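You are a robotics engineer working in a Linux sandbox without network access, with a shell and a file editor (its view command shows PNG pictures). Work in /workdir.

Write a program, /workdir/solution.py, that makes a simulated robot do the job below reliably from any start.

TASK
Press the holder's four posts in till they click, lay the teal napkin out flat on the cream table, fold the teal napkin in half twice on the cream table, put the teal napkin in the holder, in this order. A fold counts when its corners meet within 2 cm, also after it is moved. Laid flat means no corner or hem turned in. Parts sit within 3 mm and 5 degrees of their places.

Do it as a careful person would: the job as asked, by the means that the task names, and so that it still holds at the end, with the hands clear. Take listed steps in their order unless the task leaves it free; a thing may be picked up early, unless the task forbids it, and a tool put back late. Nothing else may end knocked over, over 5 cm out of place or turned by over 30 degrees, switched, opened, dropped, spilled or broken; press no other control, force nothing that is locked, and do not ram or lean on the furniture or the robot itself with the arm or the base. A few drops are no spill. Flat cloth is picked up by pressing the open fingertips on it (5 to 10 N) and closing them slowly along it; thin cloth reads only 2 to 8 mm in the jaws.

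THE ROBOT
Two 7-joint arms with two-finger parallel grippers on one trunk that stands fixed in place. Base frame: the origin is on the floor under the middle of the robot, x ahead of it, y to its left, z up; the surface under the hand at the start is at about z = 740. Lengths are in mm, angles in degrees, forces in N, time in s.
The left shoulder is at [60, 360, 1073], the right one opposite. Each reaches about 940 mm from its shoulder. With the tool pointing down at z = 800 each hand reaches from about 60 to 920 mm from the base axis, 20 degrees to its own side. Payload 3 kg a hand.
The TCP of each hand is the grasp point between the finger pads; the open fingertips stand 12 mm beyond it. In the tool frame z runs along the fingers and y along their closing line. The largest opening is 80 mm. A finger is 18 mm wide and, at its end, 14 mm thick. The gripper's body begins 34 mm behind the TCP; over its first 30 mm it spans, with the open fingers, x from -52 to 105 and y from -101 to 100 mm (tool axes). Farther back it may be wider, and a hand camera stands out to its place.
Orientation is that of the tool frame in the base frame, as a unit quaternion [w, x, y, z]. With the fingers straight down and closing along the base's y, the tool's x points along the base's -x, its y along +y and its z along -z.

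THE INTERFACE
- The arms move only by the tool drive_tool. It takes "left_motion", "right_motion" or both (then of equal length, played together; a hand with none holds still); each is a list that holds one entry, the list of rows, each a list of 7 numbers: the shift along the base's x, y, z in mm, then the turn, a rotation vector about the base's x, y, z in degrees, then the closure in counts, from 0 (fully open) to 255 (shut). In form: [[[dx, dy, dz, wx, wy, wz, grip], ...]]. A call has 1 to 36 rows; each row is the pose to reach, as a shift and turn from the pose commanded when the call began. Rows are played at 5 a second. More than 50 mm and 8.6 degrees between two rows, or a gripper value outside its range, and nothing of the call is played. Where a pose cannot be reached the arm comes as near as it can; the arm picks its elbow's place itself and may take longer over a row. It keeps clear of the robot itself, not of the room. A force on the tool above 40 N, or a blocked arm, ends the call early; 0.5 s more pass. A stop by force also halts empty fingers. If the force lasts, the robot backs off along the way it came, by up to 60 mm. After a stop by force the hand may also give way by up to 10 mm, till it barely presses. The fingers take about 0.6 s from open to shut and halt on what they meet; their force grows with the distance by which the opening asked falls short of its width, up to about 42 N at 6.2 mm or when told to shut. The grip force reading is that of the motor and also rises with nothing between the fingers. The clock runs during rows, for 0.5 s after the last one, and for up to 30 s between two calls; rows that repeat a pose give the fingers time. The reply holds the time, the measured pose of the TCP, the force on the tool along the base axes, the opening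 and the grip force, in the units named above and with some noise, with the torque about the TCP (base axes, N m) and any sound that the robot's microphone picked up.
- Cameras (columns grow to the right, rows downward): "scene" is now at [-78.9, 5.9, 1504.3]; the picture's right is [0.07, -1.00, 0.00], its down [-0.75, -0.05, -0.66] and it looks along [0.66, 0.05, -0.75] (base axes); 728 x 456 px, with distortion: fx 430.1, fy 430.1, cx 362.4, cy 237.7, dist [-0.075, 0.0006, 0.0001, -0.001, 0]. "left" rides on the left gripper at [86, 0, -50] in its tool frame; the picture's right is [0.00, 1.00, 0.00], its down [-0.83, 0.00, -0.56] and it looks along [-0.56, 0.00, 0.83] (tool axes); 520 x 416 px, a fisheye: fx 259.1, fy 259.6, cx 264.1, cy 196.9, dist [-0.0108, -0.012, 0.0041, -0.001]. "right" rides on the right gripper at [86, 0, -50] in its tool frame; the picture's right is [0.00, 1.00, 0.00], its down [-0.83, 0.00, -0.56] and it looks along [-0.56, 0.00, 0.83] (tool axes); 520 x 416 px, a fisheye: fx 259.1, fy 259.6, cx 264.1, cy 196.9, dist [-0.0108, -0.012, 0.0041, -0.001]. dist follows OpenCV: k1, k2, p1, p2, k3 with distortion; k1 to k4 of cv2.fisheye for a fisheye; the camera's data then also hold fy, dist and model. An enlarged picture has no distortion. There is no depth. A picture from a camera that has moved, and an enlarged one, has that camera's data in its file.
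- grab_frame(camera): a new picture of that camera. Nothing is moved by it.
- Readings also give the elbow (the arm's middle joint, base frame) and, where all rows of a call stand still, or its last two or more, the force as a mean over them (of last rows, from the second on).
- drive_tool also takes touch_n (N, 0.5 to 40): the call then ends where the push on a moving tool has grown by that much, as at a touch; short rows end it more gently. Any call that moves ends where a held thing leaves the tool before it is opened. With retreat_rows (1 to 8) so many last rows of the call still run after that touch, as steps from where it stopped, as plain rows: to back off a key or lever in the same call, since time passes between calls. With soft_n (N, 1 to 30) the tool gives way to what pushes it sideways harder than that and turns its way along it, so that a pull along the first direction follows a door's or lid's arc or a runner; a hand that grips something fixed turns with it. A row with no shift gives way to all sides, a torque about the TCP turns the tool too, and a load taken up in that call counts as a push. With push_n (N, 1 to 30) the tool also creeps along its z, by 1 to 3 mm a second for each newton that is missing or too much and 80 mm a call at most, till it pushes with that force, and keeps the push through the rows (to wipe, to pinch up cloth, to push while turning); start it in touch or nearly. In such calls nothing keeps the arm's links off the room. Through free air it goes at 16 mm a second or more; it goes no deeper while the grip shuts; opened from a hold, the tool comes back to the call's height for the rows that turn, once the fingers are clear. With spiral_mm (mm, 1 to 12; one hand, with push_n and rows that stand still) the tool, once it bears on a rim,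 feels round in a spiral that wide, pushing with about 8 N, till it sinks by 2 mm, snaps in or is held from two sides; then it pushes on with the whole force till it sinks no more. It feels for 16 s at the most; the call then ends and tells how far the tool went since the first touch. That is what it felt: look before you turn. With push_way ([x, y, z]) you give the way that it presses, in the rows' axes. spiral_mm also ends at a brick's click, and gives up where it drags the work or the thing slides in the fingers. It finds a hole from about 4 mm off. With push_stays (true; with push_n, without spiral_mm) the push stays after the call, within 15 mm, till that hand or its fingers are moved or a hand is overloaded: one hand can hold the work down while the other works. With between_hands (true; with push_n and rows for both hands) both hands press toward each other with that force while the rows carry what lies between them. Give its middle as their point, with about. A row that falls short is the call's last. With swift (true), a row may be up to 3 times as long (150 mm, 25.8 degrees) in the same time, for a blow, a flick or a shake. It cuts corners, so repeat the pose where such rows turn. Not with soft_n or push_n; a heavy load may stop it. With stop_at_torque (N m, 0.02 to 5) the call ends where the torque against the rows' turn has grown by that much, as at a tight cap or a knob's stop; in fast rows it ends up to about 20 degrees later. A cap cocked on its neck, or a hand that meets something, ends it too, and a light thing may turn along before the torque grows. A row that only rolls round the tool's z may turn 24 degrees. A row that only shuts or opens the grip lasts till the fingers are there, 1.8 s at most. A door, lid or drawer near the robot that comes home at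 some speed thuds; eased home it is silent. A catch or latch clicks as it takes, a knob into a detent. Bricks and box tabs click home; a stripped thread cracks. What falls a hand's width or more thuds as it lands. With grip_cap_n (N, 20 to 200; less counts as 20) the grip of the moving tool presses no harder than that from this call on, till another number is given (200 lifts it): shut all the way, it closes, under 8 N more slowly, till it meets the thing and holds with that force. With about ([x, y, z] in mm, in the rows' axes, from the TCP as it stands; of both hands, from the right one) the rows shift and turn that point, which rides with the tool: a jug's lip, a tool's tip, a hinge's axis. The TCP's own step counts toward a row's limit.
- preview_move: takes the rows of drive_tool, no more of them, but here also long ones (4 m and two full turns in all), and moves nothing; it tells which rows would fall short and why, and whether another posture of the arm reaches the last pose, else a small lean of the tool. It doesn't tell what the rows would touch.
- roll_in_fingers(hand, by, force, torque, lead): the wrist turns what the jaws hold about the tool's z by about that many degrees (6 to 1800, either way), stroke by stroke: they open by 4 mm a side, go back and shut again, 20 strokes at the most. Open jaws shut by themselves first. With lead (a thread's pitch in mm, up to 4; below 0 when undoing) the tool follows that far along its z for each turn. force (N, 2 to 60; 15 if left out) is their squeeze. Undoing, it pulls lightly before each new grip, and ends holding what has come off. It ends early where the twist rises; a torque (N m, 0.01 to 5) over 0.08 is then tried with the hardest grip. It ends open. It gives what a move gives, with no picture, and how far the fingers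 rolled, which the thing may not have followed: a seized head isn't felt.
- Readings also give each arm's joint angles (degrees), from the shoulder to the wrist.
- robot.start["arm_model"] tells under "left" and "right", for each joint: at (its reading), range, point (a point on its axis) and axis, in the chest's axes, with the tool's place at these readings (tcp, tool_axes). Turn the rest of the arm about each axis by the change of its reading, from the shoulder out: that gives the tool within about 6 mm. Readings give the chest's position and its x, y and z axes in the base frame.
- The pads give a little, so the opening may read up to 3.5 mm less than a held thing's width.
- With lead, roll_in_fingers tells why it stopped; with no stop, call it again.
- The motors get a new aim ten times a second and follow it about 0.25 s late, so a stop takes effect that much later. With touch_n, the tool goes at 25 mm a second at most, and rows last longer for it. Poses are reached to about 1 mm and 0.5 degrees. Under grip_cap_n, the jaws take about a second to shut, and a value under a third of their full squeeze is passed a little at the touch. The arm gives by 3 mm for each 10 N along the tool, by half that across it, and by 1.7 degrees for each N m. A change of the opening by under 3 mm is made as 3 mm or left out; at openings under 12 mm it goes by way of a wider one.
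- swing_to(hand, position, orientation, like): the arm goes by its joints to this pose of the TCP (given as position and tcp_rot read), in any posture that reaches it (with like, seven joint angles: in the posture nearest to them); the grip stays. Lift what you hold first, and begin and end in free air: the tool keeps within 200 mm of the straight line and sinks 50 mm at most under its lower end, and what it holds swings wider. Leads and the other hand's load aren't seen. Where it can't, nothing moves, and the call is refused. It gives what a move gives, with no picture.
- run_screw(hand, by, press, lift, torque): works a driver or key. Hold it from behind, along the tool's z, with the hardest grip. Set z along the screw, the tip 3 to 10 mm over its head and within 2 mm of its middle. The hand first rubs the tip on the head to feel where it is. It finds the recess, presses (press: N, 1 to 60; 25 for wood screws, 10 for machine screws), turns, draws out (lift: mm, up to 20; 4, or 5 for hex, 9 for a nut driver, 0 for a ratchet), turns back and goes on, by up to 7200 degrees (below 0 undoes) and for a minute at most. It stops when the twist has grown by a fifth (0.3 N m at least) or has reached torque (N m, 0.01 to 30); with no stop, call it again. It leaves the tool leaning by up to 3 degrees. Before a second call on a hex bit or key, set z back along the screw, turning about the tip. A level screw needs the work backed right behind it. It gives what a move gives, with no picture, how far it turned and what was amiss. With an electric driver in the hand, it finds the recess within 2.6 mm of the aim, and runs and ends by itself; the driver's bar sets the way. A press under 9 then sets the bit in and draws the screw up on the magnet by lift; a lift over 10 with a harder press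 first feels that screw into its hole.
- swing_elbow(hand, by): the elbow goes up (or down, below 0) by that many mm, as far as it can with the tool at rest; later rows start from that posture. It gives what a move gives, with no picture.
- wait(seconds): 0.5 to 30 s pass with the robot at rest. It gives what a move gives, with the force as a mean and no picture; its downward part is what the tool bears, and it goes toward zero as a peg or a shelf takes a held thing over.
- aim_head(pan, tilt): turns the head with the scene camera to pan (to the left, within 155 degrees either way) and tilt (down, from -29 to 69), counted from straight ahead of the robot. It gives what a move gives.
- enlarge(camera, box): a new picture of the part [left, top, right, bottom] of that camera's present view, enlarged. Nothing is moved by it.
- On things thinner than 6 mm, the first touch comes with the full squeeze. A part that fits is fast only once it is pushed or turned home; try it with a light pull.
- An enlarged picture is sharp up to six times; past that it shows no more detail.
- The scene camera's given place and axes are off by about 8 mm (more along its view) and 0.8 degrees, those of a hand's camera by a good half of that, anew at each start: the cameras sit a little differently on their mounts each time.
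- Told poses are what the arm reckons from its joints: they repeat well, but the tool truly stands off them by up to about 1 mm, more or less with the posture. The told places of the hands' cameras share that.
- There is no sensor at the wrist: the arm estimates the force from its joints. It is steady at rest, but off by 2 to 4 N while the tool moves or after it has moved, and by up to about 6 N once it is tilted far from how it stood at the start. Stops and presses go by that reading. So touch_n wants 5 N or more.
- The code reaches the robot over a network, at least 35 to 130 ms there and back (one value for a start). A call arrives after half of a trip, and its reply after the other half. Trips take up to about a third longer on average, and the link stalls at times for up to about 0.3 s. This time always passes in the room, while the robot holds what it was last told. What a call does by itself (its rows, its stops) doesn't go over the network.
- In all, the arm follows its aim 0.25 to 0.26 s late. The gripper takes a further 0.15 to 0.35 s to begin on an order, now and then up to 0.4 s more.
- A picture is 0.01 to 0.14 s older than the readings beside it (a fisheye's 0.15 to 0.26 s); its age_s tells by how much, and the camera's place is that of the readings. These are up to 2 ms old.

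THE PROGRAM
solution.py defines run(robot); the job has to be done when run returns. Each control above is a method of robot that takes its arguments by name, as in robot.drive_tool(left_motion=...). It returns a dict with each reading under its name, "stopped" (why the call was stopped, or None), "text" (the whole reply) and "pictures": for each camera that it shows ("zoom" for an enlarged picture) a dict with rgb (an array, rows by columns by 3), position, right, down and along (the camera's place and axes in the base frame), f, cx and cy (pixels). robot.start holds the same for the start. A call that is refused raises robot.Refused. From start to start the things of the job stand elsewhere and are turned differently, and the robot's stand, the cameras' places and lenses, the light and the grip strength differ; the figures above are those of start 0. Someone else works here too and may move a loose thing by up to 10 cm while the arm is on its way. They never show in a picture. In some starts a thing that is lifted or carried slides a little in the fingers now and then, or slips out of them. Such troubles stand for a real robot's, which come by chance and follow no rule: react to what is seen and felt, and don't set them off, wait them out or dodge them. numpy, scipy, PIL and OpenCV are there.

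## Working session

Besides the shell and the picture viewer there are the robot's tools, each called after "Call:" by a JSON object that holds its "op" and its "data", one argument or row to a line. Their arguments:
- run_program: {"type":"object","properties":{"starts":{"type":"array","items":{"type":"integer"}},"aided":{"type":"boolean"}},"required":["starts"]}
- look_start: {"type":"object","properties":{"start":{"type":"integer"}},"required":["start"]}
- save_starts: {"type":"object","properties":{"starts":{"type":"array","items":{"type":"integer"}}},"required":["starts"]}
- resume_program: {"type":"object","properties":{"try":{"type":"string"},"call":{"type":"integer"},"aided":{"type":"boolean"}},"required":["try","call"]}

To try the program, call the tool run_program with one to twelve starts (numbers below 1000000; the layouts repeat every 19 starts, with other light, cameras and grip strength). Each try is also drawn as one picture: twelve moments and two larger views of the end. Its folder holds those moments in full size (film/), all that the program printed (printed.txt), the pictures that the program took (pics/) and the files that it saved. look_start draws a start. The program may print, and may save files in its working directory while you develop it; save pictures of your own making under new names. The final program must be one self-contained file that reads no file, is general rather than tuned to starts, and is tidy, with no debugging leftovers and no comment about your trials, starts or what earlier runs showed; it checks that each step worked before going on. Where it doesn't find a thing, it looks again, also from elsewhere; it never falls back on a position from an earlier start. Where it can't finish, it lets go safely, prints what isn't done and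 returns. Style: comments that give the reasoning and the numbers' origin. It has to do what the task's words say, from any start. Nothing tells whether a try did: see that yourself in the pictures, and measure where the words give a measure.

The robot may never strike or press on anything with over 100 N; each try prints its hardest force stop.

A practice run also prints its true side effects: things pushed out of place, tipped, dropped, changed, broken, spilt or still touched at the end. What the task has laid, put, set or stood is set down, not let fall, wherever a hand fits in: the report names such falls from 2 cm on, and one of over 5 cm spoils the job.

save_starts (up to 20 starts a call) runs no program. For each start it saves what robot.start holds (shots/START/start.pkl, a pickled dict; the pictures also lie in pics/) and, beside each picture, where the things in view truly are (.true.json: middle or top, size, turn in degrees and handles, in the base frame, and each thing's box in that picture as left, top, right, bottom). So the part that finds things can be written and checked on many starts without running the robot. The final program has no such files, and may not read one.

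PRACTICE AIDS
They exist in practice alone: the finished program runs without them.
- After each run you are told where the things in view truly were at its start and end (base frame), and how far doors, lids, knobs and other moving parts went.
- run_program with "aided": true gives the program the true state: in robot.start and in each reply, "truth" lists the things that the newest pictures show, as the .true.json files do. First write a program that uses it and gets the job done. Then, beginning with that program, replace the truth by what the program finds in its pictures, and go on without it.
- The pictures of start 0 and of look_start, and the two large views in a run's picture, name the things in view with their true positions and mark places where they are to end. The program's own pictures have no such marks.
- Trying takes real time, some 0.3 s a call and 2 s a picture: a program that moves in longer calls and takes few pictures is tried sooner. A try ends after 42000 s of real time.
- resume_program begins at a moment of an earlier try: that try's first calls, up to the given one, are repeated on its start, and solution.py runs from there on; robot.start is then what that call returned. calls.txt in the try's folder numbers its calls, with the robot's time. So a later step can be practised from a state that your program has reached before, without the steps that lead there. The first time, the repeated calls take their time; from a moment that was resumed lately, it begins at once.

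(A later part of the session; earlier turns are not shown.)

```bash
cd /workdir && python3 - <<'E'
p='src/c_room.py'; t=open(p).read()
a=t.index('    def upright('); b=t.index('    def travel(')
t=t[:a]+'''    def pose_at(self, hand, p, prefer=None, turns=range(-180, 181, 5), tilts=(0,)):
        """A pose at p that reach and walls allow, turned and tilted as little as may be; or None."""
        prefer = bearing(hand, p) if prefer is None else prefer
        for tilt in tilts:
            poses = [tilted(p, prefer + turn, tilt) for turn in turns]
            poses = [pose for pose in poses if reaches(hand, pose) and self.wall_gap(pose) > -10]
            if poses:
                return min(poses, key=lambda pose: abs(pose.yaw - prefer) - 4 * min(self.wall_gap(pose), 10))
        return None

'''+t[b:]
t=t.replace('self.upright("left", spot, prefer=along)','self.pose_at("left", spot, along, tilts=(0, -15))')
a=t.index('    def sight_block(')
t=t[:a]+'''    def slide_holder(self, goal, hands=("right", "left")):
        """Slides the holder to that pose by one of its seated posts, looking after each move."""
        for _ in range(5):
            self.refind_holder()
            log("  slide: holder", self.holder, "goal", goal, devtruth(self.rig, "napkin holder"), "t", self.rig.now["time_s"])  # DEV
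            if dist(self.holder[:2], goal[:2]) < 10 and abs(self.holder[2] - goal[2]) < 4:
                return True
            move = next(filter(None, (self.holder_move(hand, self.holder + part * (goal - self.holder))
                                      for part in (1.0, 0.5) for hand in hands)), None)
            if move is None:
                return False
            hand, start, end = move
            self.travel(hand, start.moved(50 * UP), opening=50.0)
            if not self.rig.go({hand: start}, touch_n=8)["stopped"]:
                self.rig.set_jaws([hand], 0.0, rows=3)
                log("    holds", hand, start, end, self.rig.width(hand))  # DEV
                self.rig.go({hand: end}, speed=60)
                log("    force", self.rig.force(hand), self.rig.now[hand + "_ft_torque"])  # DEV
                self.rig.set_jaws([hand], 50.0)
            self.rig.go({hand: self.rig.pose(hand).at_height(TRAVEL_Z)})
        return False

    def holder_move(self, hand, goal):
        """(hand, pose at a post, pose at that post's goal), by the post that leads the way; or None."""
        shift, turn = goal[:2] - self.holder[:2], goal[2] - self.holder[2]
        for k in sorted(self.seated, key=lambda k: -(placed(HOLES[k], goal) - goal[:2]) @ shift):
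            here, there = (at(placed(HOLES[k], pose), HOLDER_GRIP_Z) for pose in (self.holder, goal))
            for yaw in sorted(bearing(hand, here) + np.arange(-100, 101, 10), key=lambda y: abs(y + turn / 2 - bearing(hand, here))):
                ends = Pose(here, yaw), Pose(there, yaw + turn)
                if all(reaches(hand, pose) and self.wall_gap(pose) > 5 for pose in ends):
                    return (hand, *ends)
        return None

'''+t[a:]
t=t.replace("# The hand's body with","HOLDER_GRIP_Z = 792.0   # the TCP at a seated post: the hand's body is then 13 mm over the others\n# The hand's body with")
open(p,'w').write(t)

p='src/a_core.py'; t=open(p).read()
t=t.replace('''def bearing(hand, p):''','''def tilted(p, yaw, tilt):
    """A pose tilted about the jaws' closing line, so both fingertips stay level; above 0 the camera dips."""
    return Pose(p, yaw, tilt * heading(yaw))


def bearing(hand, p):''')
t=t.replace('''    def at_height(self, z):''','''    @property
    def tilt(self):
        return float(self.lean @ heading(self.yaw))

    def at_height(self, z):''')
open(p,'w').write(t)
E
cat > src/d_posts.py <<'E'
# ---- Step 1: the posts ----

POST_HOLD = 41.0    # the TCP above a held post's foot: the post's top stays 6 mm under the palm
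POST_JAWS = 32.0    # leaves 9 mm a side round a post
STRAIGHT_DOWN = [0.0, 0.0, -1.0]


class Posts:
    """Takes the posts from their block and presses them into the holder."""

    def __init__(self, room):
        self.room, self.rig = room, room.rig
        self.in_block = set(range(4))

    def holds(self, hand):
        return abs(self.rig.width(hand) - 2 * POST_RADIUS) < 4.5

    def grasp(self, hand, pose):
        """Takes the upright post at that pose and lifts it clear."""
        self.room.travel(hand, pose.moved(45 * UP), opening=POST_JAWS)
        self.room.settle(hand, pose.moved(45 * UP))
        if not self.rig.go({hand: pose}, touch_n=8)["stopped"]:
            self.room.settle(hand, pose)
            self.rig.set_jaws([hand], 0.0, rows=2)
        if not self.holds(hand):
            self.rig.set_jaws([hand], POST_JAWS)
        self.rig.go({hand: self.rig.pose(hand).moved(22 * UP)}, speed=50)
        self.rig.go({hand: self.rig.pose(hand).at_height(TRAVEL_Z)})
        log("  grasp", hand, pose, "w", self.rig.width(hand), "t", self.rig.now["time_s"])  # DEV
        return self.holds(hand)

    def take_from_block(self):
        """Takes the farthest post with the left hand, which may tilt for those close to its shoulder."""
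        self.room.sight_block()
        places = placed(SEATS, self.room.block)
        seat = max(self.in_block, key=lambda k: dist(places[k], SHOULDER["left"][:2]))
        # Within 55 degrees of crosswise, the fingers pass between the neighbours.
        pose = self.room.pose_at("left", at(places[seat], POST_FOOT_Z + POST_HOLD), wrap(self.room.block[2], 180),
                                 range(-55, 56, 5), (0, -10, -20, -30))
        if pose is None:
            raise Trouble("a post in the block is out of reach")
        if self.grasp("left", pose):
            self.in_block.remove(seat)
        return self.holds("left")

    def relay_spot(self):
        """Open table that both hands reach, where a post can stand while the hands change."""
        chart = Chart(self.room.table, np.array([360.0, 510.0]), 5.0)
        teal = self.room.teal_on_table(self.room.look("scene"), "scene", chart)
        space = ndimage.distance_transform_edt(self.room.free_table(chart) & ~teal) * chart.step
        places = chart.grid(0)[..., :2]
        for hand in HANDS:
            radius = np.linalg.norm(places - SHOULDER[hand][:2], axis=-1)
            space[(radius > 750) | (radius < 350)] = 0
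        score = np.minimum(space, 80) - 0.02 * np.linalg.norm(places - self.room.holder[:2], axis=-1)
        return places[np.unravel_index(score.argmax(), score.shape)]

    def pose_over(self, hand, place, z, tilt=0.0):
        return self.room.pose_at(hand, at(place, z + POST_HOLD), tilts=(tilt,))

    def lower_to_touch(self, hand, pose):
        """Lowers the held post till its foot bears; it may have slid 30 mm down in the fingers."""
        return self.rig.go({hand: pose.moved(-18 * UP)}, touch_n=6)

    def stand(self, hand, spot):
        """Stands the held post on the table and leaves it."""
        pose = self.pose_over(hand, spot, TABLE_Z, self.rig.pose(hand).tilt)
        if pose is None or not self.room.travel(hand, pose.moved(34 * UP)) or not self.holds(hand):
            return False
        self.room.settle(hand, pose.moved(34 * UP))
        self.lower_to_touch(hand, pose)
        self.rig.set_jaws([hand], 0.0, rest=5, push_n=5, push_way=STRAIGHT_DOWN)
        log("  stand", self.rig.pose(hand), self.rig.force(hand))  # DEV
        self.rig.set_jaws([hand], POST_JAWS, rows=3)
        self.rig.go({hand: self.rig.pose(hand).at_height(TRAVEL_Z)}, speed=120)
        return True

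    def insert(self, hand, hole):
        """Presses the held post into that hole; True once it has clicked."""
        tilt = self.rig.pose(hand).tilt
        for attempt in range(4):
            place = placed(HOLES[hole], self.room.holder)
            pose = self.pose_over(hand, place, HOLDER_Z, tilt)
            if pose is None:
                return False
            # From 15 mm back and 60 mm up, the camera sees the hole past the post's foot.
            self.room.travel(hand, pose.moved(at(-15 * heading(pose.yaw), 60)), rest=1)
            if not self.holds(hand):
                return False
            found = find_hole(self.room.look(hand), place, 12.0)
            log("  hole", hole, place, "seen", found, devtruth(self.rig, "beech post"))  # DEV
            if found is None:
                self.room.refind_holder()
                continue
            pose = Pose(at(found, pose.p[2]), pose.yaw, pose.lean)
            self.rig.go({hand: pose.moved(34 * UP)}, rest=1)
            self.room.settle(hand, pose.moved(34 * UP))
            clicked = snapped(self.lower_to_touch(hand, pose))
            log("  touch", self.rig.pose(hand), self.rig.force(hand), clicked)  # DEV
            # Mostly the foot is in the hole and wants only the push. Feeling round drags the light
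            # holder along, so it is kept for a foot that stands on the rim.
            for feel in ({}, {"spiral_mm": 4 + 2 * attempt}, {}):
                if not clicked:
                    clicked = snapped(self.rig.set_jaws([hand], 0.0, rest=6, push_n=30, push_way=STRAIGHT_DOWN, **feel))
                    log("  push", feel, self.rig.pose(hand), self.rig.force(hand), clicked, "t", self.rig.now["time_s"])  # DEV
            if clicked:
                self.rig.set_jaws([hand], POST_JAWS)
                self.rig.go({hand: self.rig.pose(hand).at_height(TRAVEL_Z)})
                self.room.seated.add(hole)
                return True
            self.rig.go({hand: self.rig.pose(hand).moved(30 * UP)}, speed=50)
        return False

    def reached_by(self, hand, hole, tilt=0.0):
        return self.pose_over(hand, placed(HOLES[hole], self.room.holder), HOLDER_Z + 60, tilt) is not None

    def next_hole(self):
        """An empty hole within reach; if there is none, the holder is drawn nearer."""
        for _ in range(3):
            empty = sorted(set(range(4)) - self.room.seated,
                           key=lambda k: -dist(placed(HOLES[k], self.room.holder), SHOULDER["left"][:2]))
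            for hand in HANDS:
                for hole in empty:
                    if self.reached_by(hand, hole):
                        return hole
            # 620 mm from the shoulder, every hole lies within the 750 that a hand reaches upright.
            self.room.slide_holder(np.r_[within_reach("right", self.room.holder, 620.0), self.room.holder[2]])
        raise Trouble("a hole of the holder is out of reach")

    def run(self):
        for _ in range(10):
            if len(self.room.seated) == 4:
                return
            hole = self.next_hole()
            if not self.take_from_block():
                continue
            hand = "left"
            if not self.reached_by(hand, hole, self.rig.pose(hand).tilt):
                spot = self.relay_spot()
                if not self.stand("left", spot):
                    raise Trouble("lost a post")
                hand = "left" if self.reached_by("left", hole) else "right"
                self.room.park([OTHER[hand]])
                if not self.grasp(hand, self.pose_over(hand, spot, TABLE_Z + 2)):
                    raise Trouble("lost a post")
            if not self.insert(hand, hole):
                raise Trouble("lost a post")
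            if hand == "right":
                self.room.park(["right"])


def snapped(reply):
    return "snap" in str(reply.get("heard"))
E
cat > src/z1.py <<'E'
def run(robot):
    t0=time.time()
    room=Room(robot)
    try:
        log('survey',room.survey(),room.table,room.holder,room.block,room.rig.now['time_s'])
        Posts(room).run()
        log('posts done',room.rig.now['time_s'])
        aside=np.array([np.clip(room.holder[0],room.table[0]-195,660), room.table[1]-495+142, 90*round(room.holder[2]/90)])
        print('aside',room.slide_holder(aside))
    except Trouble as e:
        print('trouble',e)
    room.park(); room.look('scene')
    print(room.seated, round(time.time()-t0), room.rig.now['time_s'])
E
python3 src/build.py z1.py
```

```text
924 lines
```

Call:
{"op": "run_program", "data": {
  "starts": [0,5,7,16,17,18,1,15],
  "aided": true
}}

```text
start 0: the program ran to its end; ended at 212 s after 115 calls; force stops 0; side effects: none; picture: runs/010_start0/film.png
truly, at the start (base frame, mm): napkin holder middle [604.0, -82.0, 749.0], turned -96.0 degrees; beech post middle [518.0, 465.0, 778.0], turned -97.0 degrees; beech post middle [568.0, 459.0, 778.0], turned -97.0 degrees; beech post middle [617.0, 452.0, 778.0], turned -97.0 degrees; beech post middle [667.0, 446.0, 778.0], turned -97.0 degrees; teal napkin middle [692.0, 213.0, 761.0], its own corners [[635.0, 243.0, 756.0], [653.0, 93.0, 747.0], [706.0, 264.0, 787.0], [718.0, 358.0, 741.0]], 20% lying open; cream table top [720.0, 70.0, 740.0], turned -90.0 degrees; holder top [604.0, -82.0, 758.0], turned -96.0 degrees; drilled block middle [592.0, 456.0, 749.0], turned -97.0 degrees
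truly, at the end (base frame, mm): napkin holder middle [605.0, -281.0, 749.0], turned -88.0 degrees; beech post middle [727.0, -278.0, 779.0], turned -139.0 degrees; beech post middle [483.0, -285.0, 779.0], turned -135.0 degrees; beech post middle [601.0, -160.0, 779.0], turned -118.0 degrees; beech post middle [609.0, -403.0, 779.0], turned -84.0 degrees; teal napkin middle [692.0, 213.0, 761.0], its own corners [[635.0, 243.0, 756.0], [653.0, 93.0, 747.0], [706.0, 264.0, 787.0], [718.0, 358.0, 741.0]], 20% lying open; cream table top [720.0, 70.0, 740.0], turned -90.0 degrees; holder top [605.0, -281.0, 758.0], turned -88.0 degrees; drink can ring pull middle [653.0, -573.0, 1024.0], turned to -0.0 degrees (shut 0.0, open 100.0); drink can middle [648.0, -570.0, 968.0], turned -120.0 degrees
truly, parts that move: drink can ring pull turns from 0 (shut) to 100 (open) degrees: -0 at the start, -0 to -0 on the way, -0 at the end
aside True
{0, 1, 2, 3} 259 211.6

start 5: the program ran to its end; ended at 54 s after 28 calls; force stops 0; side effects: nh post is still touched; picture: runs/010_start5/film.png
truly, at the start (base frame, mm): napkin holder middle [602.0, -277.0, 749.0], turned 7.0 degrees; beech post middle [330.0, 329.0, 778.0], turned -54.0 degrees; beech post middle [370.0, 358.0, 778.0], turned -54.0 degrees; beech post middle [411.0, 387.0, 778.0], turned -54.0 degrees; beech post middle [452.0, 417.0, 778.0], turned -54.0 degrees; teal napkin middle [506.0, 133.0, 764.0], its own corners [[424.0, 162.0, 741.0], [468.0, 17.0, 742.0], [467.0, 158.0, 798.0], [529.0, 254.0, 741.0]], 18% lying open; cream table top [620.0, 20.0, 740.0], turned -90.0 degrees; holder top [602.0, -277.0, 758.0], turned 7.0 degrees; drilled block middle [391.0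, 373.0, 749.0], turned -54.0 degrees
truly, at the end (base frame, mm): napkin holder middle [602.0, -277.0, 749.0], turned 7.0 degrees; beech post middle [330.0, 329.0, 778.0], turned -54.0 degrees; beech post middle [370.0, 358.0, 778.0], turned -54.0 degrees; beech post middle [411.0, 387.0, 778.0], turned -54.0 degrees; beech post middle [430.0, 380.0, 1244.0], turned -121.0 degrees; teal napkin middle [506.0, 133.0, 764.0], its own corners [[424.0, 162.0, 741.0], [468.0, 17.0, 742.0], [467.0, 158.0, 798.0], [529.0, 254.0, 741.0]], 18% lying open; cream table top [620.0, 20.0, 740.0], turned -90.0 degrees; holder top [602.0, -277.0, 758.0], turned 7.0 degrees; drink can ring pull middle [553.0, -623.0, 1024.0], turned to -0.0 degrees (shut 0.0, open 100.0); drink can middle [548.0, -620.0, 968.0], turned -120.0 degrees
truly, parts that move: drink can ring pull turns from 0 (shut) to 100 (open) degrees: -0 at the start, -0 to -0 on the way, -0 at the end
trouble lost a post
set() 68 54.2

start 7: the program ran to its end; ended at 268 s after 135 calls; force stops 0; side effects: none; picture: runs/010_start7/film.png
truly, at the start (base frame, mm): napkin holder middle [490.0, -12.0, 749.0], turned 87.0 degrees; beech post middle [468.0, 519.0, 778.0], turned -102.0 degrees; beech post middle [517.0, 509.0, 778.0], turned -102.0 degrees; beech post middle [566.0, 498.0, 778.0], turned -102.0 degrees; beech post middle [614.0, 488.0, 778.0], turned -102.0 degrees; teal napkin middle [484.0, 291.0, 764.0], its own corners [[411.0, 277.0, 741.0], [541.0, 198.0, 746.0], [450.0, 296.0, 812.0], [418.0, 423.0, 741.0]], 18% lying open; cream table top [570.0, 120.0, 740.0], turned -90.0 degrees; holder top [490.0, -12.0, 758.0], turned 87.0 degrees; drilled block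 middle [541.0, 504.0, 749.0], turned -102.0 degrees
truly, at the end (base frame, mm): napkin holder middle [498.0, -198.0, 749.0], turned 105.0 degrees; beech post middle [380.0, -229.0, 779.0], turned -143.0 degrees; beech post middle [467.0, -80.0, 779.0], turned -114.0 degrees; beech post middle [529.0, -316.0, 779.0], turned -134.0 degrees; beech post middle [616.0, -167.0, 779.0], turned -107.0 degrees; teal napkin middle [484.0, 291.0, 764.0], its own corners [[411.0, 277.0, 741.0], [541.0, 198.0, 746.0], [450.0, 296.0, 812.0], [418.0, 423.0, 741.0]], 18% lying open; cream table top [570.0, 120.0, 740.0], turned -90.0 degrees; holder top [498.0, -198.0, 758.0], turned 105.0 degrees; drink can ring pull middle [503.0, -523.0, 1024.0], turned to -0.0 degrees (shut 0.0, open 100.0); drink can middle [498.0, -520.0, 968.0], turned -120.0 degrees
truly, parts that move: drink can ring pull turns from 0 (shut) to 100 (open) degrees: -0 at the start, -0 to -0 on the way, -0 at the end
aside False
{0, 1, 2, 3} 322 268.0

start 16: the program ran to its end; ended at 213 s after 111 calls; force stops 0; side effects: none; picture: runs/010_start16/film.png
truly, at the start (base frame, mm): napkin holder middle [546.0, -122.0, 749.0], turned -94.0 degrees; beech post middle [317.0, 365.0, 778.0], turned -98.0 degrees; beech post middle [367.0, 358.0, 778.0], turned -98.0 degrees; beech post middle [416.0, 352.0, 778.0], turned -98.0 degrees; beech post middle [466.0, 345.0, 778.0], turned -98.0 degrees; teal napkin middle [467.0, 211.0, 762.0], its own corners [[387.0, 223.0, 741.0], [462.0, 109.0, 742.0], [444.0, 224.0, 805.0], [435.0, 329.0, 744.0]], 18% lying open; cream table top [570.0, 20.0, 740.0], turned -90.0 degrees; holder top [546.0, -122.0, 758.0], turned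 -94.0 degrees; drilled block middle [391.0, 355.0, 749.0], turned -98.0 degrees
truly, at the end (base frame, mm): napkin holder middle [542.0, -335.0, 749.0], turned -94.0 degrees; beech post middle [664.0, -343.0, 779.0], turned 142.0 degrees; beech post middle [420.0, -327.0, 779.0], turned -143.0 degrees; beech post middle [550.0, -213.0, 779.0], turned -127.0 degrees; beech post middle [534.0, -457.0, 779.0], turned -141.0 degrees; teal napkin middle [467.0, 211.0, 762.0], its own corners [[387.0, 223.0, 741.0], [462.0, 109.0, 742.0], [444.0, 224.0, 805.0], [435.0, 329.0, 743.0]], 18% lying open; cream table top [570.0, 20.0, 740.0], turned -90.0 degrees; holder top [542.0, -335.0, 758.0], turned -94.0 degrees; drink can ring pull middle [503.0, -623.0, 1024.0], turned to -0.0 degrees (shut 0.0, open 100.0); drink can middle [498.0, -620.0, 968.0], turned -120.0 degrees
truly, parts that move: drink can ring pull turns from 0 (shut) to 100 (open) degrees: -0 at the start, -0 to -0 on the way, -0 at the end
aside True
{0, 1, 2, 3} 265 212.5

start 17: the program ran to its end; ended at 90 s after 44 calls; force stops 0; side effects: nh post is still touched; picture: runs/010_start17/film.png
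truly, at the start (base frame, mm): napkin holder middle [789.0, -148.0, 749.0], turned -139.0 degrees; beech post middle [635.0, 333.0, 778.0], turned -59.0 degrees; beech post middle [678.0, 359.0, 778.0], turned -59.0 degrees; beech post middle [720.0, 385.0, 778.0], turned -59.0 degrees; beech post middle [763.0, 410.0, 778.0], turned -59.0 degrees; teal napkin middle [638.0, 153.0, 761.0], its own corners [[578.0, 132.0, 741.0], [674.0, 39.0, 742.0], [628.0, 227.0, 783.0], [602.0, 302.0, 741.0]], 20% lying open; cream table top [770.0, 20.0, 740.0], turned -90.0 degrees; holder top [789.0, -148.0, 758.0], turned -139.0 degrees; drilled block middle [699.0, 372.0, 749.0], turned -59.0 degrees
truly, at the end (base frame, mm): napkin holder middle [789.0, -148.0, 749.0], turned -139.0 degrees; beech post middle [635.0, 333.0, 778.0], turned -59.0 degrees; beech post middle [677.0, 359.0, 778.0], turned -59.0 degrees; beech post middle [720.0, 385.0, 778.0], turned -59.0 degrees; beech post middle [430.0, 380.0, 1244.0], turned -116.0 degrees; teal napkin middle [638.0, 153.0, 761.0], its own corners [[578.0, 132.0, 741.0], [674.0, 39.0, 742.0], [628.0, 227.0, 783.0], [602.0, 302.0, 741.0]], 20% lying open; cream table top [770.0, 20.0, 740.0], turned -90.0 degrees; holder top [789.0, -148.0, 758.0], turned -139.0 degrees
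trouble lost a post
set() 125 89.3

start 18: the program ran to its end; ended at 345 s after 177 calls; force stops 0; side effects: none; picture: runs/010_start18/film.png
truly, at the start (base frame, mm): napkin holder middle [729.0, -228.0, 749.0], turned 179.0 degrees; beech post middle [601.0, 374.0, 778.0], turned -81.0 degrees; beech post middle [650.0, 382.0, 778.0], turned -81.0 degrees; beech post middle [700.0, 389.0, 778.0], turned -81.0 degrees; beech post middle [749.0, 397.0, 778.0], turned -81.0 degrees; teal napkin middle [659.0, 144.0, 759.0], its own corners [[580.0, 145.0, 752.0], [627.0, 26.0, 741.0], [686.0, 213.0, 778.0], [682.0, 274.0, 741.0]], 21% lying open; cream table top [770.0, 20.0, 740.0], turned -90.0 degrees; holder top [729.0, -228.0, 758.0], turned 179.0 degrees; drilled block middle [675.0, 385.0, 749.0], turned -81.0 degrees
truly, at the end (base frame, mm): napkin holder middle [661.0, -340.0, 749.0], turned -177.0 degrees; beech post middle [783.0, -333.0, 779.0], turned -148.0 degrees; beech post middle [539.0, -346.0, 779.0], turned -143.0 degrees; beech post middle [654.0, -218.0, 779.0], turned -136.0 degrees; beech post middle [667.0, -462.0, 779.0], turned -156.0 degrees; teal napkin middle [659.0, 144.0, 759.0], its own corners [[580.0, 145.0, 752.0], [627.0, 26.0, 741.0], [686.0, 213.0, 778.0], [682.0, 274.0, 741.0]], 21% lying open; cream table top [770.0, 20.0, 740.0], turned -90.0 degrees; holder top [661.0, -340.0, 758.0], turned -177.0 degrees
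truly, parts that move: drink can ring pull turns from 0 (shut) to 100 (open) degrees: -0 at the start, -0 to -0 on the way, -0 at the end
aside True
{0, 1, 2, 3} 389 344.8

start 1: the program ran to its end; ended at 240 s after 121 calls; force stops 4, the hardest at 51 N; side effects: nh post is still touched; picture: runs/010_start1/film.png
truly, at the start (base frame, mm): napkin holder middle [653.0, -169.0, 749.0], turned 137.0 degrees; beech post middle [431.0, 416.0, 778.0], turned -102.0 degrees; beech post middle [480.0, 405.0, 778.0], turned -102.0 degrees; beech post middle [529.0, 394.0, 778.0], turned -102.0 degrees; beech post middle [578.0, 384.0, 778.0], turned -102.0 degrees; teal napkin middle [605.0, 169.0, 763.0], its own corners [[535.0, 127.0, 744.0], [669.0, 75.0, 741.0], [593.0, 183.0, 806.0], [507.0, 269.0, 741.0]], 19% lying open; cream table top [670.0, 20.0, 740.0], turned -90.0 degrees; holder top [653.0, -169.0, 758.0], turned 137.0 degrees; drilled block middle [505.0, 400.0, 749.0], turned -102.0 degrees
truly, at the end (base frame, mm): napkin holder middle [645.0, -173.0, 749.0], turned 137.0 degrees; beech post middle [431.0, 416.0, 778.0], turned -102.0 degrees; beech post middle [424.0, -331.0, 1256.0], turned 157.0 degrees; beech post middle [735.0, -256.0, 779.0], turned -159.0 degrees; beech post middle [556.0, -90.0, 779.0], turned -131.0 degrees; teal napkin middle [605.0, 169.0, 763.0], its own corners [[535.0, 127.0, 744.0], [669.0, 75.0, 741.0], [593.0, 183.0, 806.0], [507.0, 269.0, 741.0]], 19% lying open; cream table top [670.0, 20.0, 740.0], turned -90.0 degrees; holder top [645.0, -173.0, 758.0], turned 137.0 degrees; drink can ring pull middle [603.0, -623.0, 1024.0], turned to -0.0 degrees (shut 0.0, open 100.0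); drink can middle [598.0, -620.0, 968.0], turned -120.0 degrees
truly, parts that move: drink can ring pull turns from 0 (shut) to 100 (open) degrees: -0 at the start, -0 to -0 on the way, -0 at the end
trouble lost a post
{0, 2} 321 239.7

start 15: the program ran to its end; ended at 273 s after 148 calls; force stops 0; side effects: none; picture: runs/010_start15/film.png
truly, at the start (base frame, mm): napkin holder middle [468.0, -175.0, 749.0], turned -46.0 degrees; beech post middle [492.0, 334.0, 778.0], turned -92.0 degrees; beech post middle [542.0, 333.0, 778.0], turned -92.0 degrees; beech post middle [592.0, 331.0, 778.0], turned -92.0 degrees; beech post middle [641.0, 330.0, 778.0], turned -92.0 degrees; teal napkin middle [533.0, 186.0, 760.0], its own corners [[474.0, 135.0, 746.0], [595.0, 81.0, 748.0], [514.0, 290.0, 769.0], [414.0, 277.0, 741.0]], 23% lying open; cream table top [570.0, 20.0, 740.0], turned -90.0 degrees; holder top [468.0, -175.0, 758.0], turned -46.0 degrees; drilled block middle [567.0, 332.0, 749.0], turned -92.0 degrees
truly, at the end (base frame, mm): napkin holder middle [472.0, -192.0, 749.0], turned -52.0 degrees; beech post middle [548.0, -288.0, 779.0], turned 173.0 degrees; beech post middle [397.0, -96.0, 779.0], turned -148.0 degrees; beech post middle [568.0, -117.0, 779.0], turned -135.0 degrees; beech post middle [376.0, -267.0, 779.0], turned -158.0 degrees; teal napkin middle [533.0, 186.0, 760.0], its own corners [[474.0, 135.0, 746.0], [595.0, 81.0, 748.0], [514.0, 290.0, 769.0], [414.0, 277.0, 741.0]], 23% lying open; cream table top [570.0, 20.0, 740.0], turned -90.0 degrees; holder top [472.0, -192.0, 758.0], turned -52.0 degrees; drink can ring pull middle [503.0, -623.0, 1024.0], turned to -0.0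 degrees (shut 0.0, open 100.0); drink can middle [498.0, -620.0, 968.0], turned -120.0 degrees
truly, parts that move: drink can ring pull turns from 0 (shut) to 100 (open) degrees: -0 at the start, -0 to -0 on the way, -0 at the end
aside False
{0, 1, 2, 3} 305 272.9
```

```bash
cd /workdir && for s in 5 17 1; do echo == $s; grep -v '   holder \[' runs/010_start$s/log.txt | sed 's/the commanded pose.*{/{/; s/the force on the tool changed by as much as was asked/touch/' | cut -c1-190 | tail -n 32; done; for s in 7 15 18; do echo == $s; grep -A3 'slide' runs/010_start$s/log.txt | grep -v '   holder \[' | cut -c1-190; done
```

```text
== 5
   elbow left 118 -> [244.9, 233.1, 1309.9] [23.9, 30.1, 29.9, 95.7, -20.5, 44.5, -102.9]
   mounts {'left': array([-0.2,  0. ,  0.2, -1.3, -0.7, -1.5]), 'right': array([ 0.3, -0.6, -0.1,  0.2, -3.4,  1.2]), 'scene': array([-0.1,  0.3, -0. , -0.2,  0.8,  8.7])} rms 0.25 n 27 hold
survey True [620.  14.   0.] [ 601.7 -277.2    6.6] [390. 369.  36.] 38.0
   block [390.4 372.9  35.6] [50  6 50 10]
  grasp left <[451.3 416.6 785. ] yaw 66 lean [0. 0.]> w 13.7 t 51.2
== 17
   elbow left 112 -> [262.0, 270.9, 1313.0] [15.0, 28.9, 24.5, 96.2, -16.7, 43.2, -105.0]
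   mounts {'left': array([-0.3, -0. , -0.2,  0.6, -3.6,  0.2]), 'right': array([ 0. ,  0.1, -0. ,  1.4,  1.6,  1.4])} rms 0.22 n 22 holder [ 786.9 -148.3   41.2]
survey True [752.  14.  -1.] [ 760.2 -151.3   40.4] [679.5 361.5  30. ] 38.8
   block [698.1 372.   30.8] [50  0 36 10]
  grasp left <[762.5 410.4 785. ] yaw 56 lean [0. 0.]> w 13.9 t 53.9
  hole 1 [681.7 -59.2] seen None [([635.0, 333.0, 778.0], 0, -59.0), ([677.0, 359.0, 778.0], 0, -59.0), ([720.0, 385.0, 778.0], 0, -59.0), ([669.0, -51.0, 853.0], 0, -149.0)]
  hole 1 [681.4 -59.4] seen None [([635.0, 333.0, 778.0], 0, -59.0), ([677.0, 359.0, 778.0], 0, -59.0), ([720.0, 385.0, 778.0], 0, -59.0), ([669.0, -52.0, 852.0], 1, -149.0)]
  hole 1 [681.8 -59.1] seen None [([635.0, 333.0, 778.0], 0, -59.0), ([677.0, 359.0, 778.0], 0, -59.0), ([720.0, 385.0, 778.0], 0, -59.0), ([670.0, -52.0, 853.0], 1, -149.0)]
  hole 1 [681.8 -59.1] seen None [([635.0, 333.0, 778.0], 0, -59.0), ([677.0, 359.0, 778.0], 0, -59.0), ([720.0, 385.0, 778.0], 0, -59.0), ([670.0, -50.0, 853.0], 0, -149.0)]
== 1
  grasp left <[479.6 405.6 785. ] yaw -2 lean [ 0. -0.]> w 13.9 t 130.6
      stop: stopped in row 2 (left hand): touch; {'left': <[488.5 -32.6 781.1] yaw -42 lean [0.4 0.1]>}
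  stand <[488.7 -32.6 781.1] yaw -42 lean [0.4 0.1]> [-1.5  3.   5.2]
  grasp right <[488. -32. 783.] yaw 37 lean [0. 0.]> w 13.9 t 158.8
  hole 1 [735.6 -81.1] seen [737.7 -80.6] [([431.0, 416.0, 778.0], 0, -102.0), ([723.0, -87.0, 850.0], 0, -158.0), ([742.0, -253.0, 779.0], 0, -160.0), ([565.0, -85.0, 779.0], 0, -132.0)]
      stop: stopped in row 2 (right hand): touch; {'right': <[738.2 -80.3 800.5] yaw 22 lean [0.2 0. ]>}
  touch <[738.2 -80.3 800.5] yaw 22 lean [0.2 0. ]> [ 0.7 -0.6  0.2] False
  push {} <[740.9 -79.1 800.1] yaw 22 lean [1.  0.3]> [-6.5 -3.7 30.5] False t 166.5
      stop: stopped in row 7 (right hand): it sank and bears again, or is held from two sides; {'right': <[746.2 -77.7 794.8] yaw 22 lean [-0.1  0.7]>}
  push {'spiral_mm': 4} <[746.2 -77.7 794.8] yaw 22 lean [-0.1  0.7]> [-0.6  0.8  0.6] False t 180.2
  push {} <[754.7 -73.9 788.6] yaw 22 lean [1.  0.9]> [ 9.7  5.  25.5] False t 182.1
  hole 1 [735.6 -81.1] seen [728.9 -83.4] [([431.0, 416.0, 778.0], 0, -102.0), ([717.0, -89.0, 861.0], 29, -172.0), ([735.0, -256.0, 779.0], 0, -159.0), ([556.0, -90.0, 779.0], 0, -131.0)]
      stop: stopped in row 2 (right hand): touch; {'right': <[729.1 -83.7 788.2] yaw 22 lean [0.5 0.4]>}
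  touch <[729.1 -83.7 788.2] yaw 22 lean [0.5 0.4]> [-1.   1.1  0.5] False
  push {} <[735.6 -81.1 783. ] yaw 22 lean [1.  0.4]> [ 8.7  1.4 24.4] False t 193.1
      stop: stopped in row 7 (right hand): it sank and bears again, or is held from two sides; {'right': <[740.7 -78.6 770.7] yaw 23 lean [1.8 0.7]>}
  push {'spiral_mm': 6} <[740.7 -78.6 770.7] yaw 23 lean [1.8 0.7]> [0.4 0.7 1.1] False t 200.7
      stop: stopped in row 4 (right hand): the force on the tool passed its limit at 51 N (the readings are from after the {'right': <[743.6 -77.8 770.7] yaw 23 lean [1.9 1. ]>}
  push {} <[743.6 -77.8 770.7] yaw 23 lean [1.9 1. ]> [-1.5 -0.8  4.4] False t 202.0
  hole 1 [735.6 -81.1] seen [729.  -83.9] [([431.0, 416.0, 778.0], 0, -102.0), ([717.0, -89.0, 866.0], 70, 176.0), ([735.0, -256.0, 779.0], 0, -159.0), ([556.0, -90.0, 779.0], 0, -131.0)]
  touch <[728.8 -84.4 780.6] yaw 23 lean [0.2 0.4]> [-0.6 -0.4 -0.6] False
      stop: stopped in row 6 (right hand): the force on the tool passed its limit at 46 N (the readings are from after the {'right': <[731.  -83.7 770.3] yaw 23 lean [0.1 0.2]>}
  push {} <[731.  -83.7 770.3] yaw 23 lean [0.1 0.2]> [-2.  -0.7  4. ] False t 211.1
      stop: stopped in row 7 (right hand): the force on the tool passed its limit at 40 N (the readings are from after the {'right': <[728.  -80.8 770.1] yaw 23 lean [0.1 0.2]>}
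  push {'spiral_mm': 8} <[728.  -80.8 770.1] yaw 23 lean [0.1 0.2]> [-1.7 -1.6  2.6] False t 219.2
  push {} <[730.1 -80.2 770.1] yaw 23 lean [0.2 0.2]> [-10.3  -4.5  29.7] False t 221.2
  hole 1 [735.6 -81.1] seen [728.9 -84.5] [([431.0, 416.0, 778.0], 0, -102.0), ([717.0, -90.0, 867.0], 70, 177.0), ([735.0, -256.0, 779.0], 0, -159.0), ([556.0, -90.0, 779.0], 0, -131.0)]
  touch <[729.5 -84.7 781.4] yaw 23 lean [0.2 0. ]> [-1.3 -0.2  0. ] False
  push {} <[732.1 -83.4 770.3] yaw 23 lean [0.3 0.2]> [-8.  -4.8 30.2] False t 229.6
      stop: stopped in row 7 (right hand): the force on the tool passed its limit at 40 N (the readings are from after the {'right': <[731.3 -82.7 770. ] yaw 22 lean [0.1 0.2]>}
  push {'spiral_mm': 10} <[731.3 -82.7 770. ] yaw 22 lean [0.1 0.2]> [-1.  -0.5  0.7] False t 232.2
  push {} <[733.3 -82.  770.2] yaw 22 lean [0.2 0.2]> [-10.7  -4.7  29.9] False t 234.2
== 7
  slide: holder [483.6  -8.7  -2.7] goal [ 489.7 -235.     0. ] [([491.0, -7.0, 749.0], 0, 88.0)] t 182.6
    holds right <[604.5 -14.4 792. ] yaw 32 lean [0. 0.]> <[ 610.7 -235.   792. ] yaw 35 lean [0. 0.]> 13.3
      stop: stopped in row 9 (right hand): the held thing left the tool; the commanded pose is now the measured one {'right': <[ 606.8 -106.8  792.4] yaw 33 lean [-0.1  0.2]>}
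    force [ 0.   0.8 -0.3] [0.01, 0.06, -0.01]
--
  slide: holder [491.6 -55.1 -12.6] goal [ 489.7 -235.     0. ] [([498.0, -54.0, 749.0], 0, 78.0)] t 199.6
    holds right <[373.5 -28.8 792. ] yaw 37 lean [0. 0.]> <[ 368.7 -235.   792. ] yaw 49 lean [0. 0.]> 13.9
    force [ 0.6  1.4 -0.6] [0.12, 0.06, 0.06]
   elbow right 107 -> [-39.1, -281.2, 1374.0] [-25.2, -36.0, 20.7, 123.8, 12.1, 90.2, -7.9]
--
  slide: holder [ 479.9 -198.1   15.9] goal [ 489.7 -235.     0. ] [([490.0, -195.0, 749.0], 0, 106.0)] t 219.3
    holds right <[ 596.3 -165.   792. ] yaw 30 lean [0. 0.]> <[ 610.7 -235.   792. ] yaw 14 lean [0. 0.]> 0.0
    force [-0.8  0.2  0.4] [0.32, -0.19, -0.01]
  slide: holder [ 482.6 -195.6   16.4] goal [ 489.7 -235.     0. ] [([492.0, -192.0, 749.0], 0, 107.0)] t 235.8
    holds right <[ 598.7 -161.5  792. ] yaw 30 lean [0. 0.]> <[ 610.7 -235.   792. ] yaw 14 lean [0. 0.]> 0.0
    force [ 0.8 -0.5 -0.6] [0.14, 0.38, -0.07]
  slide: holder [ 484.8 -193.9   16.7] goal [ 489.7 -235.     0. ] [([494.0, -190.0, 749.0], 0, 107.0)] t 252.6
    holds right <[ 600.7 -159.2  792. ] yaw 30 lean [0. 0.]> <[ 610.7 -235.   792. ] yaw 14 lean [0. 0.]> 12.4
      stop: stopped in row 4 (right hand): the held thing left the tool; the commanded pose is now the measured one {'right': <[ 605.3 -192.5  791.7] yaw 23 lean [-0.1  0.3]>}
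    force [ 0.2  0.8 -0.9] [-0.03, 0.13, -0.04]
== 15
  slide: holder [ 457.4 -179.6  -46.7] goal [ 467.2 -339.   -90. ] [([465.0, -174.0, 749.0], 0, -46.0)] t 191.7
    holds right <[545.5 -96.6 792. ] yaw 48 lean [0. 0.]> <[ 588.2 -339.   792. ] yaw 5 lean [0. 0.]> 12.7
      stop: stopped in row 4 (right hand): the held thing left the tool; the commanded pose is now the measured one {'right': <[ 552.6 -135.7  792.6] yaw 42 lean [ 0.3 -0. ]>}
    force [-0.1 -1.5  1.2] [0.06, 0.15, 0.0]
--
  slide: holder [ 458.1 -189.4  -49.1] goal [ 467.2 -339.   -90. ] [([466.0, -184.0, 749.0], 0, -49.0)] t 207.7
    holds right <[ 549.5 -110.2  792. ] yaw 47 lean [0. 0.]> <[ 588.2 -339.   792. ] yaw 6 lean [0. 0.]> 12.4
      stop: stopped in row 3 (right hand): the held thing left the tool; the commanded pose is now the measured one {'right': <[ 553.7 -136.8  792.5] yaw 42 lean [-0.1  0.2]>}
    force [-0.2 -0.3  1.1] [-0.05, 0.19, 0.0]
--
  slide: holder [ 459.7 -191.7  -49.9] goal [ 467.2 -339.   -90. ] [([468.0, -186.0, 749.0], 0, -50.0)] t 222.9
    holds right <[ 552.2 -113.7  792. ] yaw 47 lean [0. 0.]> <[ 588.2 -339.   792. ] yaw 6 lean [0. 0.]> 12.7
      stop: stopped in row 4 (right hand): the held thing left the tool; the commanded pose is now the measured one {'right': <[ 557.9 -146.3  792.1] yaw 41 lean [-0.   0.4]>}
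    force [-0.8 -1.4  1.6] [-0.02, 0.07, -0.07]
--
  slide: holder [ 460.7 -197.2  -51.3] goal [ 467.2 -339.   -90. ] [([469.0, -191.0, 749.0], 0, -51.0)] t 238.6
    holds right <[ 555.1 -121.5  792. ] yaw 46 lean [0. 0.]> <[ 588.2 -339.   792. ] yaw 7 lean [0. 0.]> 12.4
      stop: stopped in row 4 (right hand): the held thing left the tool; the commanded pose is now the measured one {'right': <[ 559.9 -153.   792.3] yaw 40 lean [0.2 0.3]>}
    force [-0.6  0.   1. ] [-0.02, 0.12, -0.02]
--
  slide: holder [ 461.7 -201.   -52.4] goal [ 467.2 -339.   -90. ] [([471.0, -195.0, 749.0], 0, -52.0)] t 254.0
    holds right <[ 557.6 -127.2  792. ] yaw 45 lean [0. 0.]> <[ 588.2 -339.   792. ] yaw 8 lean [0. 0.]> 0.0
    force [-1.1  0.4  0.5] [-0.11, -0.06, 0.13]
== 18
  slide: holder [ 726.8 -227.4   -1. ] goal [ 668.4 -240.5   -1. ] [([727.0, -227.0, 749.0], 0, 179.0)] t 235.6
    holds right <[ 605.8 -225.3  792. ] yaw 14 lean [0. 0.]> <[ 547.4 -238.3  792. ] yaw 14 lean [0. 0.]> 14.1
    force [4.1 1.3 0.1] [0.23, 0.62, 0.21]
  slide: holder [ 668.7 -235.6    0.5] goal [ 668.4 -240.5   -1. ] [([669.0, -236.0, 749.0], 0, -179.0)] t 251.2
   block [676.1 387.3   7.6] [49 10 46 10]
  grasp left <[601.7 377.4 785. ] yaw 8 lean [0. 0.]> w 14.1 t 265.5
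      stop: stopped in row 2 (left hand): the force on the tool changed by as much as was asked; the commanded pose now li {'left': <[566.6 -22.6 780.7] yaw -37 lean [0.4 0.1]>}
--
  slide: holder [ 668.3 -235.5    0.6] goal [ 660. -335.    0.] [([669.0, -235.0, 749.0], 0, -179.0)] t 311.3
    holds right <[ 547.3 -236.7  792. ] yaw 14 lean [0. 0.]> <[ 539. -335.  792.] yaw 14 lean [0. 0.]> 14.1
    force [ 1.9  4.  -0.5] [0.1, 0.46, 0.24]
  slide: holder [ 656.  -307.4   12.1] goal [ 660. -335.    0.] [([657.0, -307.0, 749.0], 0, -168.0)] t 328.0
    holds right <[ 774.3 -282.   792. ] yaw 16 lean [0. 0.]> <[ 781. -335.  792.] yaw 4 lean [0. 0.]> 14.1
    force [ 1.4  3.7 -0.3] [-0.16, 0.48, 0.02]
  slide: holder [ 659.1 -339.8    2.7] goal [ 660. -335.    0.] [([661.0, -340.0, 749.0], 0, -177.0)] t 344.8
```

```bash
cd /workdir && for s in 0 1 5 7 15 16 17 18; do grep -h 'mounts\|^survey' runs/010_start$s/log.txt | sed 's/array//g; s/  */ /g'; done; grep -h '   holder \[' runs/010_start15/log.txt runs/010_start17/log.txt| head -30; python3 - <<'E'
import sys; sys.path.insert(0,'/workdir/src')
from dev import *
S=load_mod()
ims=[]
for s in (7,15,17):
  fs=sorted(glob.glob(f'/workdir/runs/010_start{s}/pics/*scene.png'))
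  L=layout(s)
  for f in (fs[1],fs[-1]):
    v=S.View(pic(f)); ch=S.Chart(L['napkin holder']['centre'],230.,1.)
    ims.append(v.sample(ch.grid(758))*1.3)
sheet(ims,3,460)
E
```

```text
 mounts {'left': ([ 0.4, 0.4, 0.2, -1. , 0.6, -3.8]), 'right': ([-0.1, -0.1, 0.2, -9.4, -0.7, 0.7]), 'scene': ([ 0.1, -0.4, -0.2, 1. , -2.6, 13. ])} rms 0.46 n 28 holder [604. -82. -5.8]
survey True [720. 66. 0.] [604. -82. -5.8] [590. 448.5 -9. ] 38.4
 mounts {'left': ([-0.3, 0. , 0.1, -6.1, -2.9, 11.2]), 'right': ([-0. , 0. , -0.4, -0.7, 4.2, -7. ]), 'scene': ([-0.8, 0.6, -0.9, 5.5, 1.3, 22.5])} rms 0.44 n 22 holder [ 652.5 -169. -43.4]
survey True [668. 18. 0.] [ 652.5 -169. -43.4] [500.5 393. -12. ] 38.6
 mounts {'left': ([-0.2, 0. , 0.2, -1.3, -0.7, -1.5]), 'right': ([ 0.3, -0.6, -0.1, 0.2, -3.4, 1.2]), 'scene': ([-0.1, 0.3, -0. , -0.2, 0.8, 8.7])} rms 0.25 n 27 holder [ 601.7 -277.2 6.6]
survey True [620. 14. 0.] [ 601.7 -277.2 6.6] [390. 369. 36.] 38.0
 mounts {'left': ([ 0.1, -0.1, 0.1, 5. , 4.6, 3.1]), 'right': ([ 0.1, 0.6, 0.1, -1.9, -0.8, 12.2]), 'scene': ([-0.8, -0.3, 0.3, 1.6, 0.8, 16.3])} rms 0.51 n 25 holder [489.7 -12.8 -3.2]
survey True [568. 118. 0.] [489.7 -12.8 -3.2] [533. 490.5 -15. ] 39.8
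 mounts {'left': ([-0.2, 0.1, -0.1, 2.1, 1.3, -6.6]), 'right': ([ 0.1, -0.4, -0.1, -0.3, 0.5, 13.9]), 'scene': ([-0.4, -0. , 0.8, 6. , 4.7, 4.3])} rms 0.29 n 28 holder [ 467.2 -175. -46.3]
survey True [568. 14. -1.] [ 467.2 -175. -46.3] [563. 329. -6.] 38.6
 mounts {'left': ([ 0.1, 0.3, -0. , -3.6, 3.5, 10.7]), 'right': ([-0.5, 0. , 0.1, -1.7, -2.4, -7.2]), 'scene': ([-1. , -0.2, -0.1, -6.5, 0.3, 0. ])} rms 0.28 n 25 holder [ 546. -123.2 -3.8]
survey True [568. 18. 0.] [ 546. -123.2 -3.8] [393. 353. -6.] 38.9
 mounts {'left': ([-0.3, -0. , -0.2, 0.6, -3.6, 0.2]), 'right': ([ 0. , 0.1, -0. , 1.4, 1.6, 1.4])} rms 0.22 n 22 holder [ 786.9 -148.3 41.2]
survey True [752. 14. -1.] [ 760.2 -151.3 40.4] [679.5 361.5 30. ] 38.8
 mounts {'left': ([ 0.4, -0.2, -0.3, -1.8, 1.3, 9.3]), 'right': ([ 0.2, 0.1, 0.4, 3.7, -2.6, 2.1]), 'scene': ([ 0.3, 0.2, -0.1, 0.1, -4.3, 8.7])} rms 0.66 n 26 holder [ 729. -228.6 -1. ]
survey True [772. 18. -1.] [ 729. -228.6 -1. ] [677. 383. 9.] 39.1
   holder [ 474.1 -178.3  -46.7] 0.67 [51  0  0 59]
   holder [ 474.1 -178.3  -46.7] 0.67 [51  0  0 59]
   holder [ 459.3 -176.6   43.5] 0.75 [67 67  0  0]
   holder [ 465.7 -168.6   43.7] 0.8 [67  0  0 67]
   holder [ 473.3 -172.9   43.6] 0.86 [ 0  0 67 67]
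   holder [ 470.9 -171.5   43.7] 0.6 [67 67  0  0]
   holder [ 461.2 -171.3   43.5] 0.64 [ 0 67 67  0]
   holder [ 461.5 -180.4   43.6] 0.71 [ 0  0 67 67]
   holder [ 462.1 -178.8   43.8] 0.78 [67  0 65 67]
   holder [ 457.4 -179.6   43.3] 0.75 [64  0 52 64]
   holder [ 458.1 -189.4   40.9] 0.74 [64  0 61 67]
   holder [ 459.7 -191.7   40.1] 0.73 [64  0 59 67]
   holder [ 460.7 -197.2   38.7] 0.73 [64  0 67 66]
   holder [ 461.7 -201.    37.6] 0.74 [64  0 67 67]
   holder [ 759.9 -151.5   40.4] 0.88 [67 67  0 61]
   holder [ 759.9 -151.5   40.4] 0.88 [67 67  0 61]
   holder [ 787.3 -149.8   40.9] 0.82 [67 62 67 36]
   holder [ 787.6 -150.2   41. ] 0.84 [67 67 67 67]
   holder [ 786.4 -148.8   40.9] 0.72 [59  0 59 67]
   holder [ 783.5 -149.5   41.3] 0.77 [59 67 53 54]
   holder [ 785.6 -152.2   41. ] 0.74 [67 67 67 18]
   holder [ 789.7 -149.7   41. ] 0.73 [ 0 67 67 67]
   holder [ 760.2 -151.3   40.4] 0.88 [67 67  0 59]
   holder [ 760.  -151.4   40.5] 0.88 [67 67  0 65]
   holder [ 760.1 -151.3   40.3] 0.89 [67 67  0 53]
   holder [ 760.2 -151.3   40.4] 0.88 [67 67  0 53]
   holder [ 760.1 -151.3   40.4] 0.88 [67 67  0 63]
```

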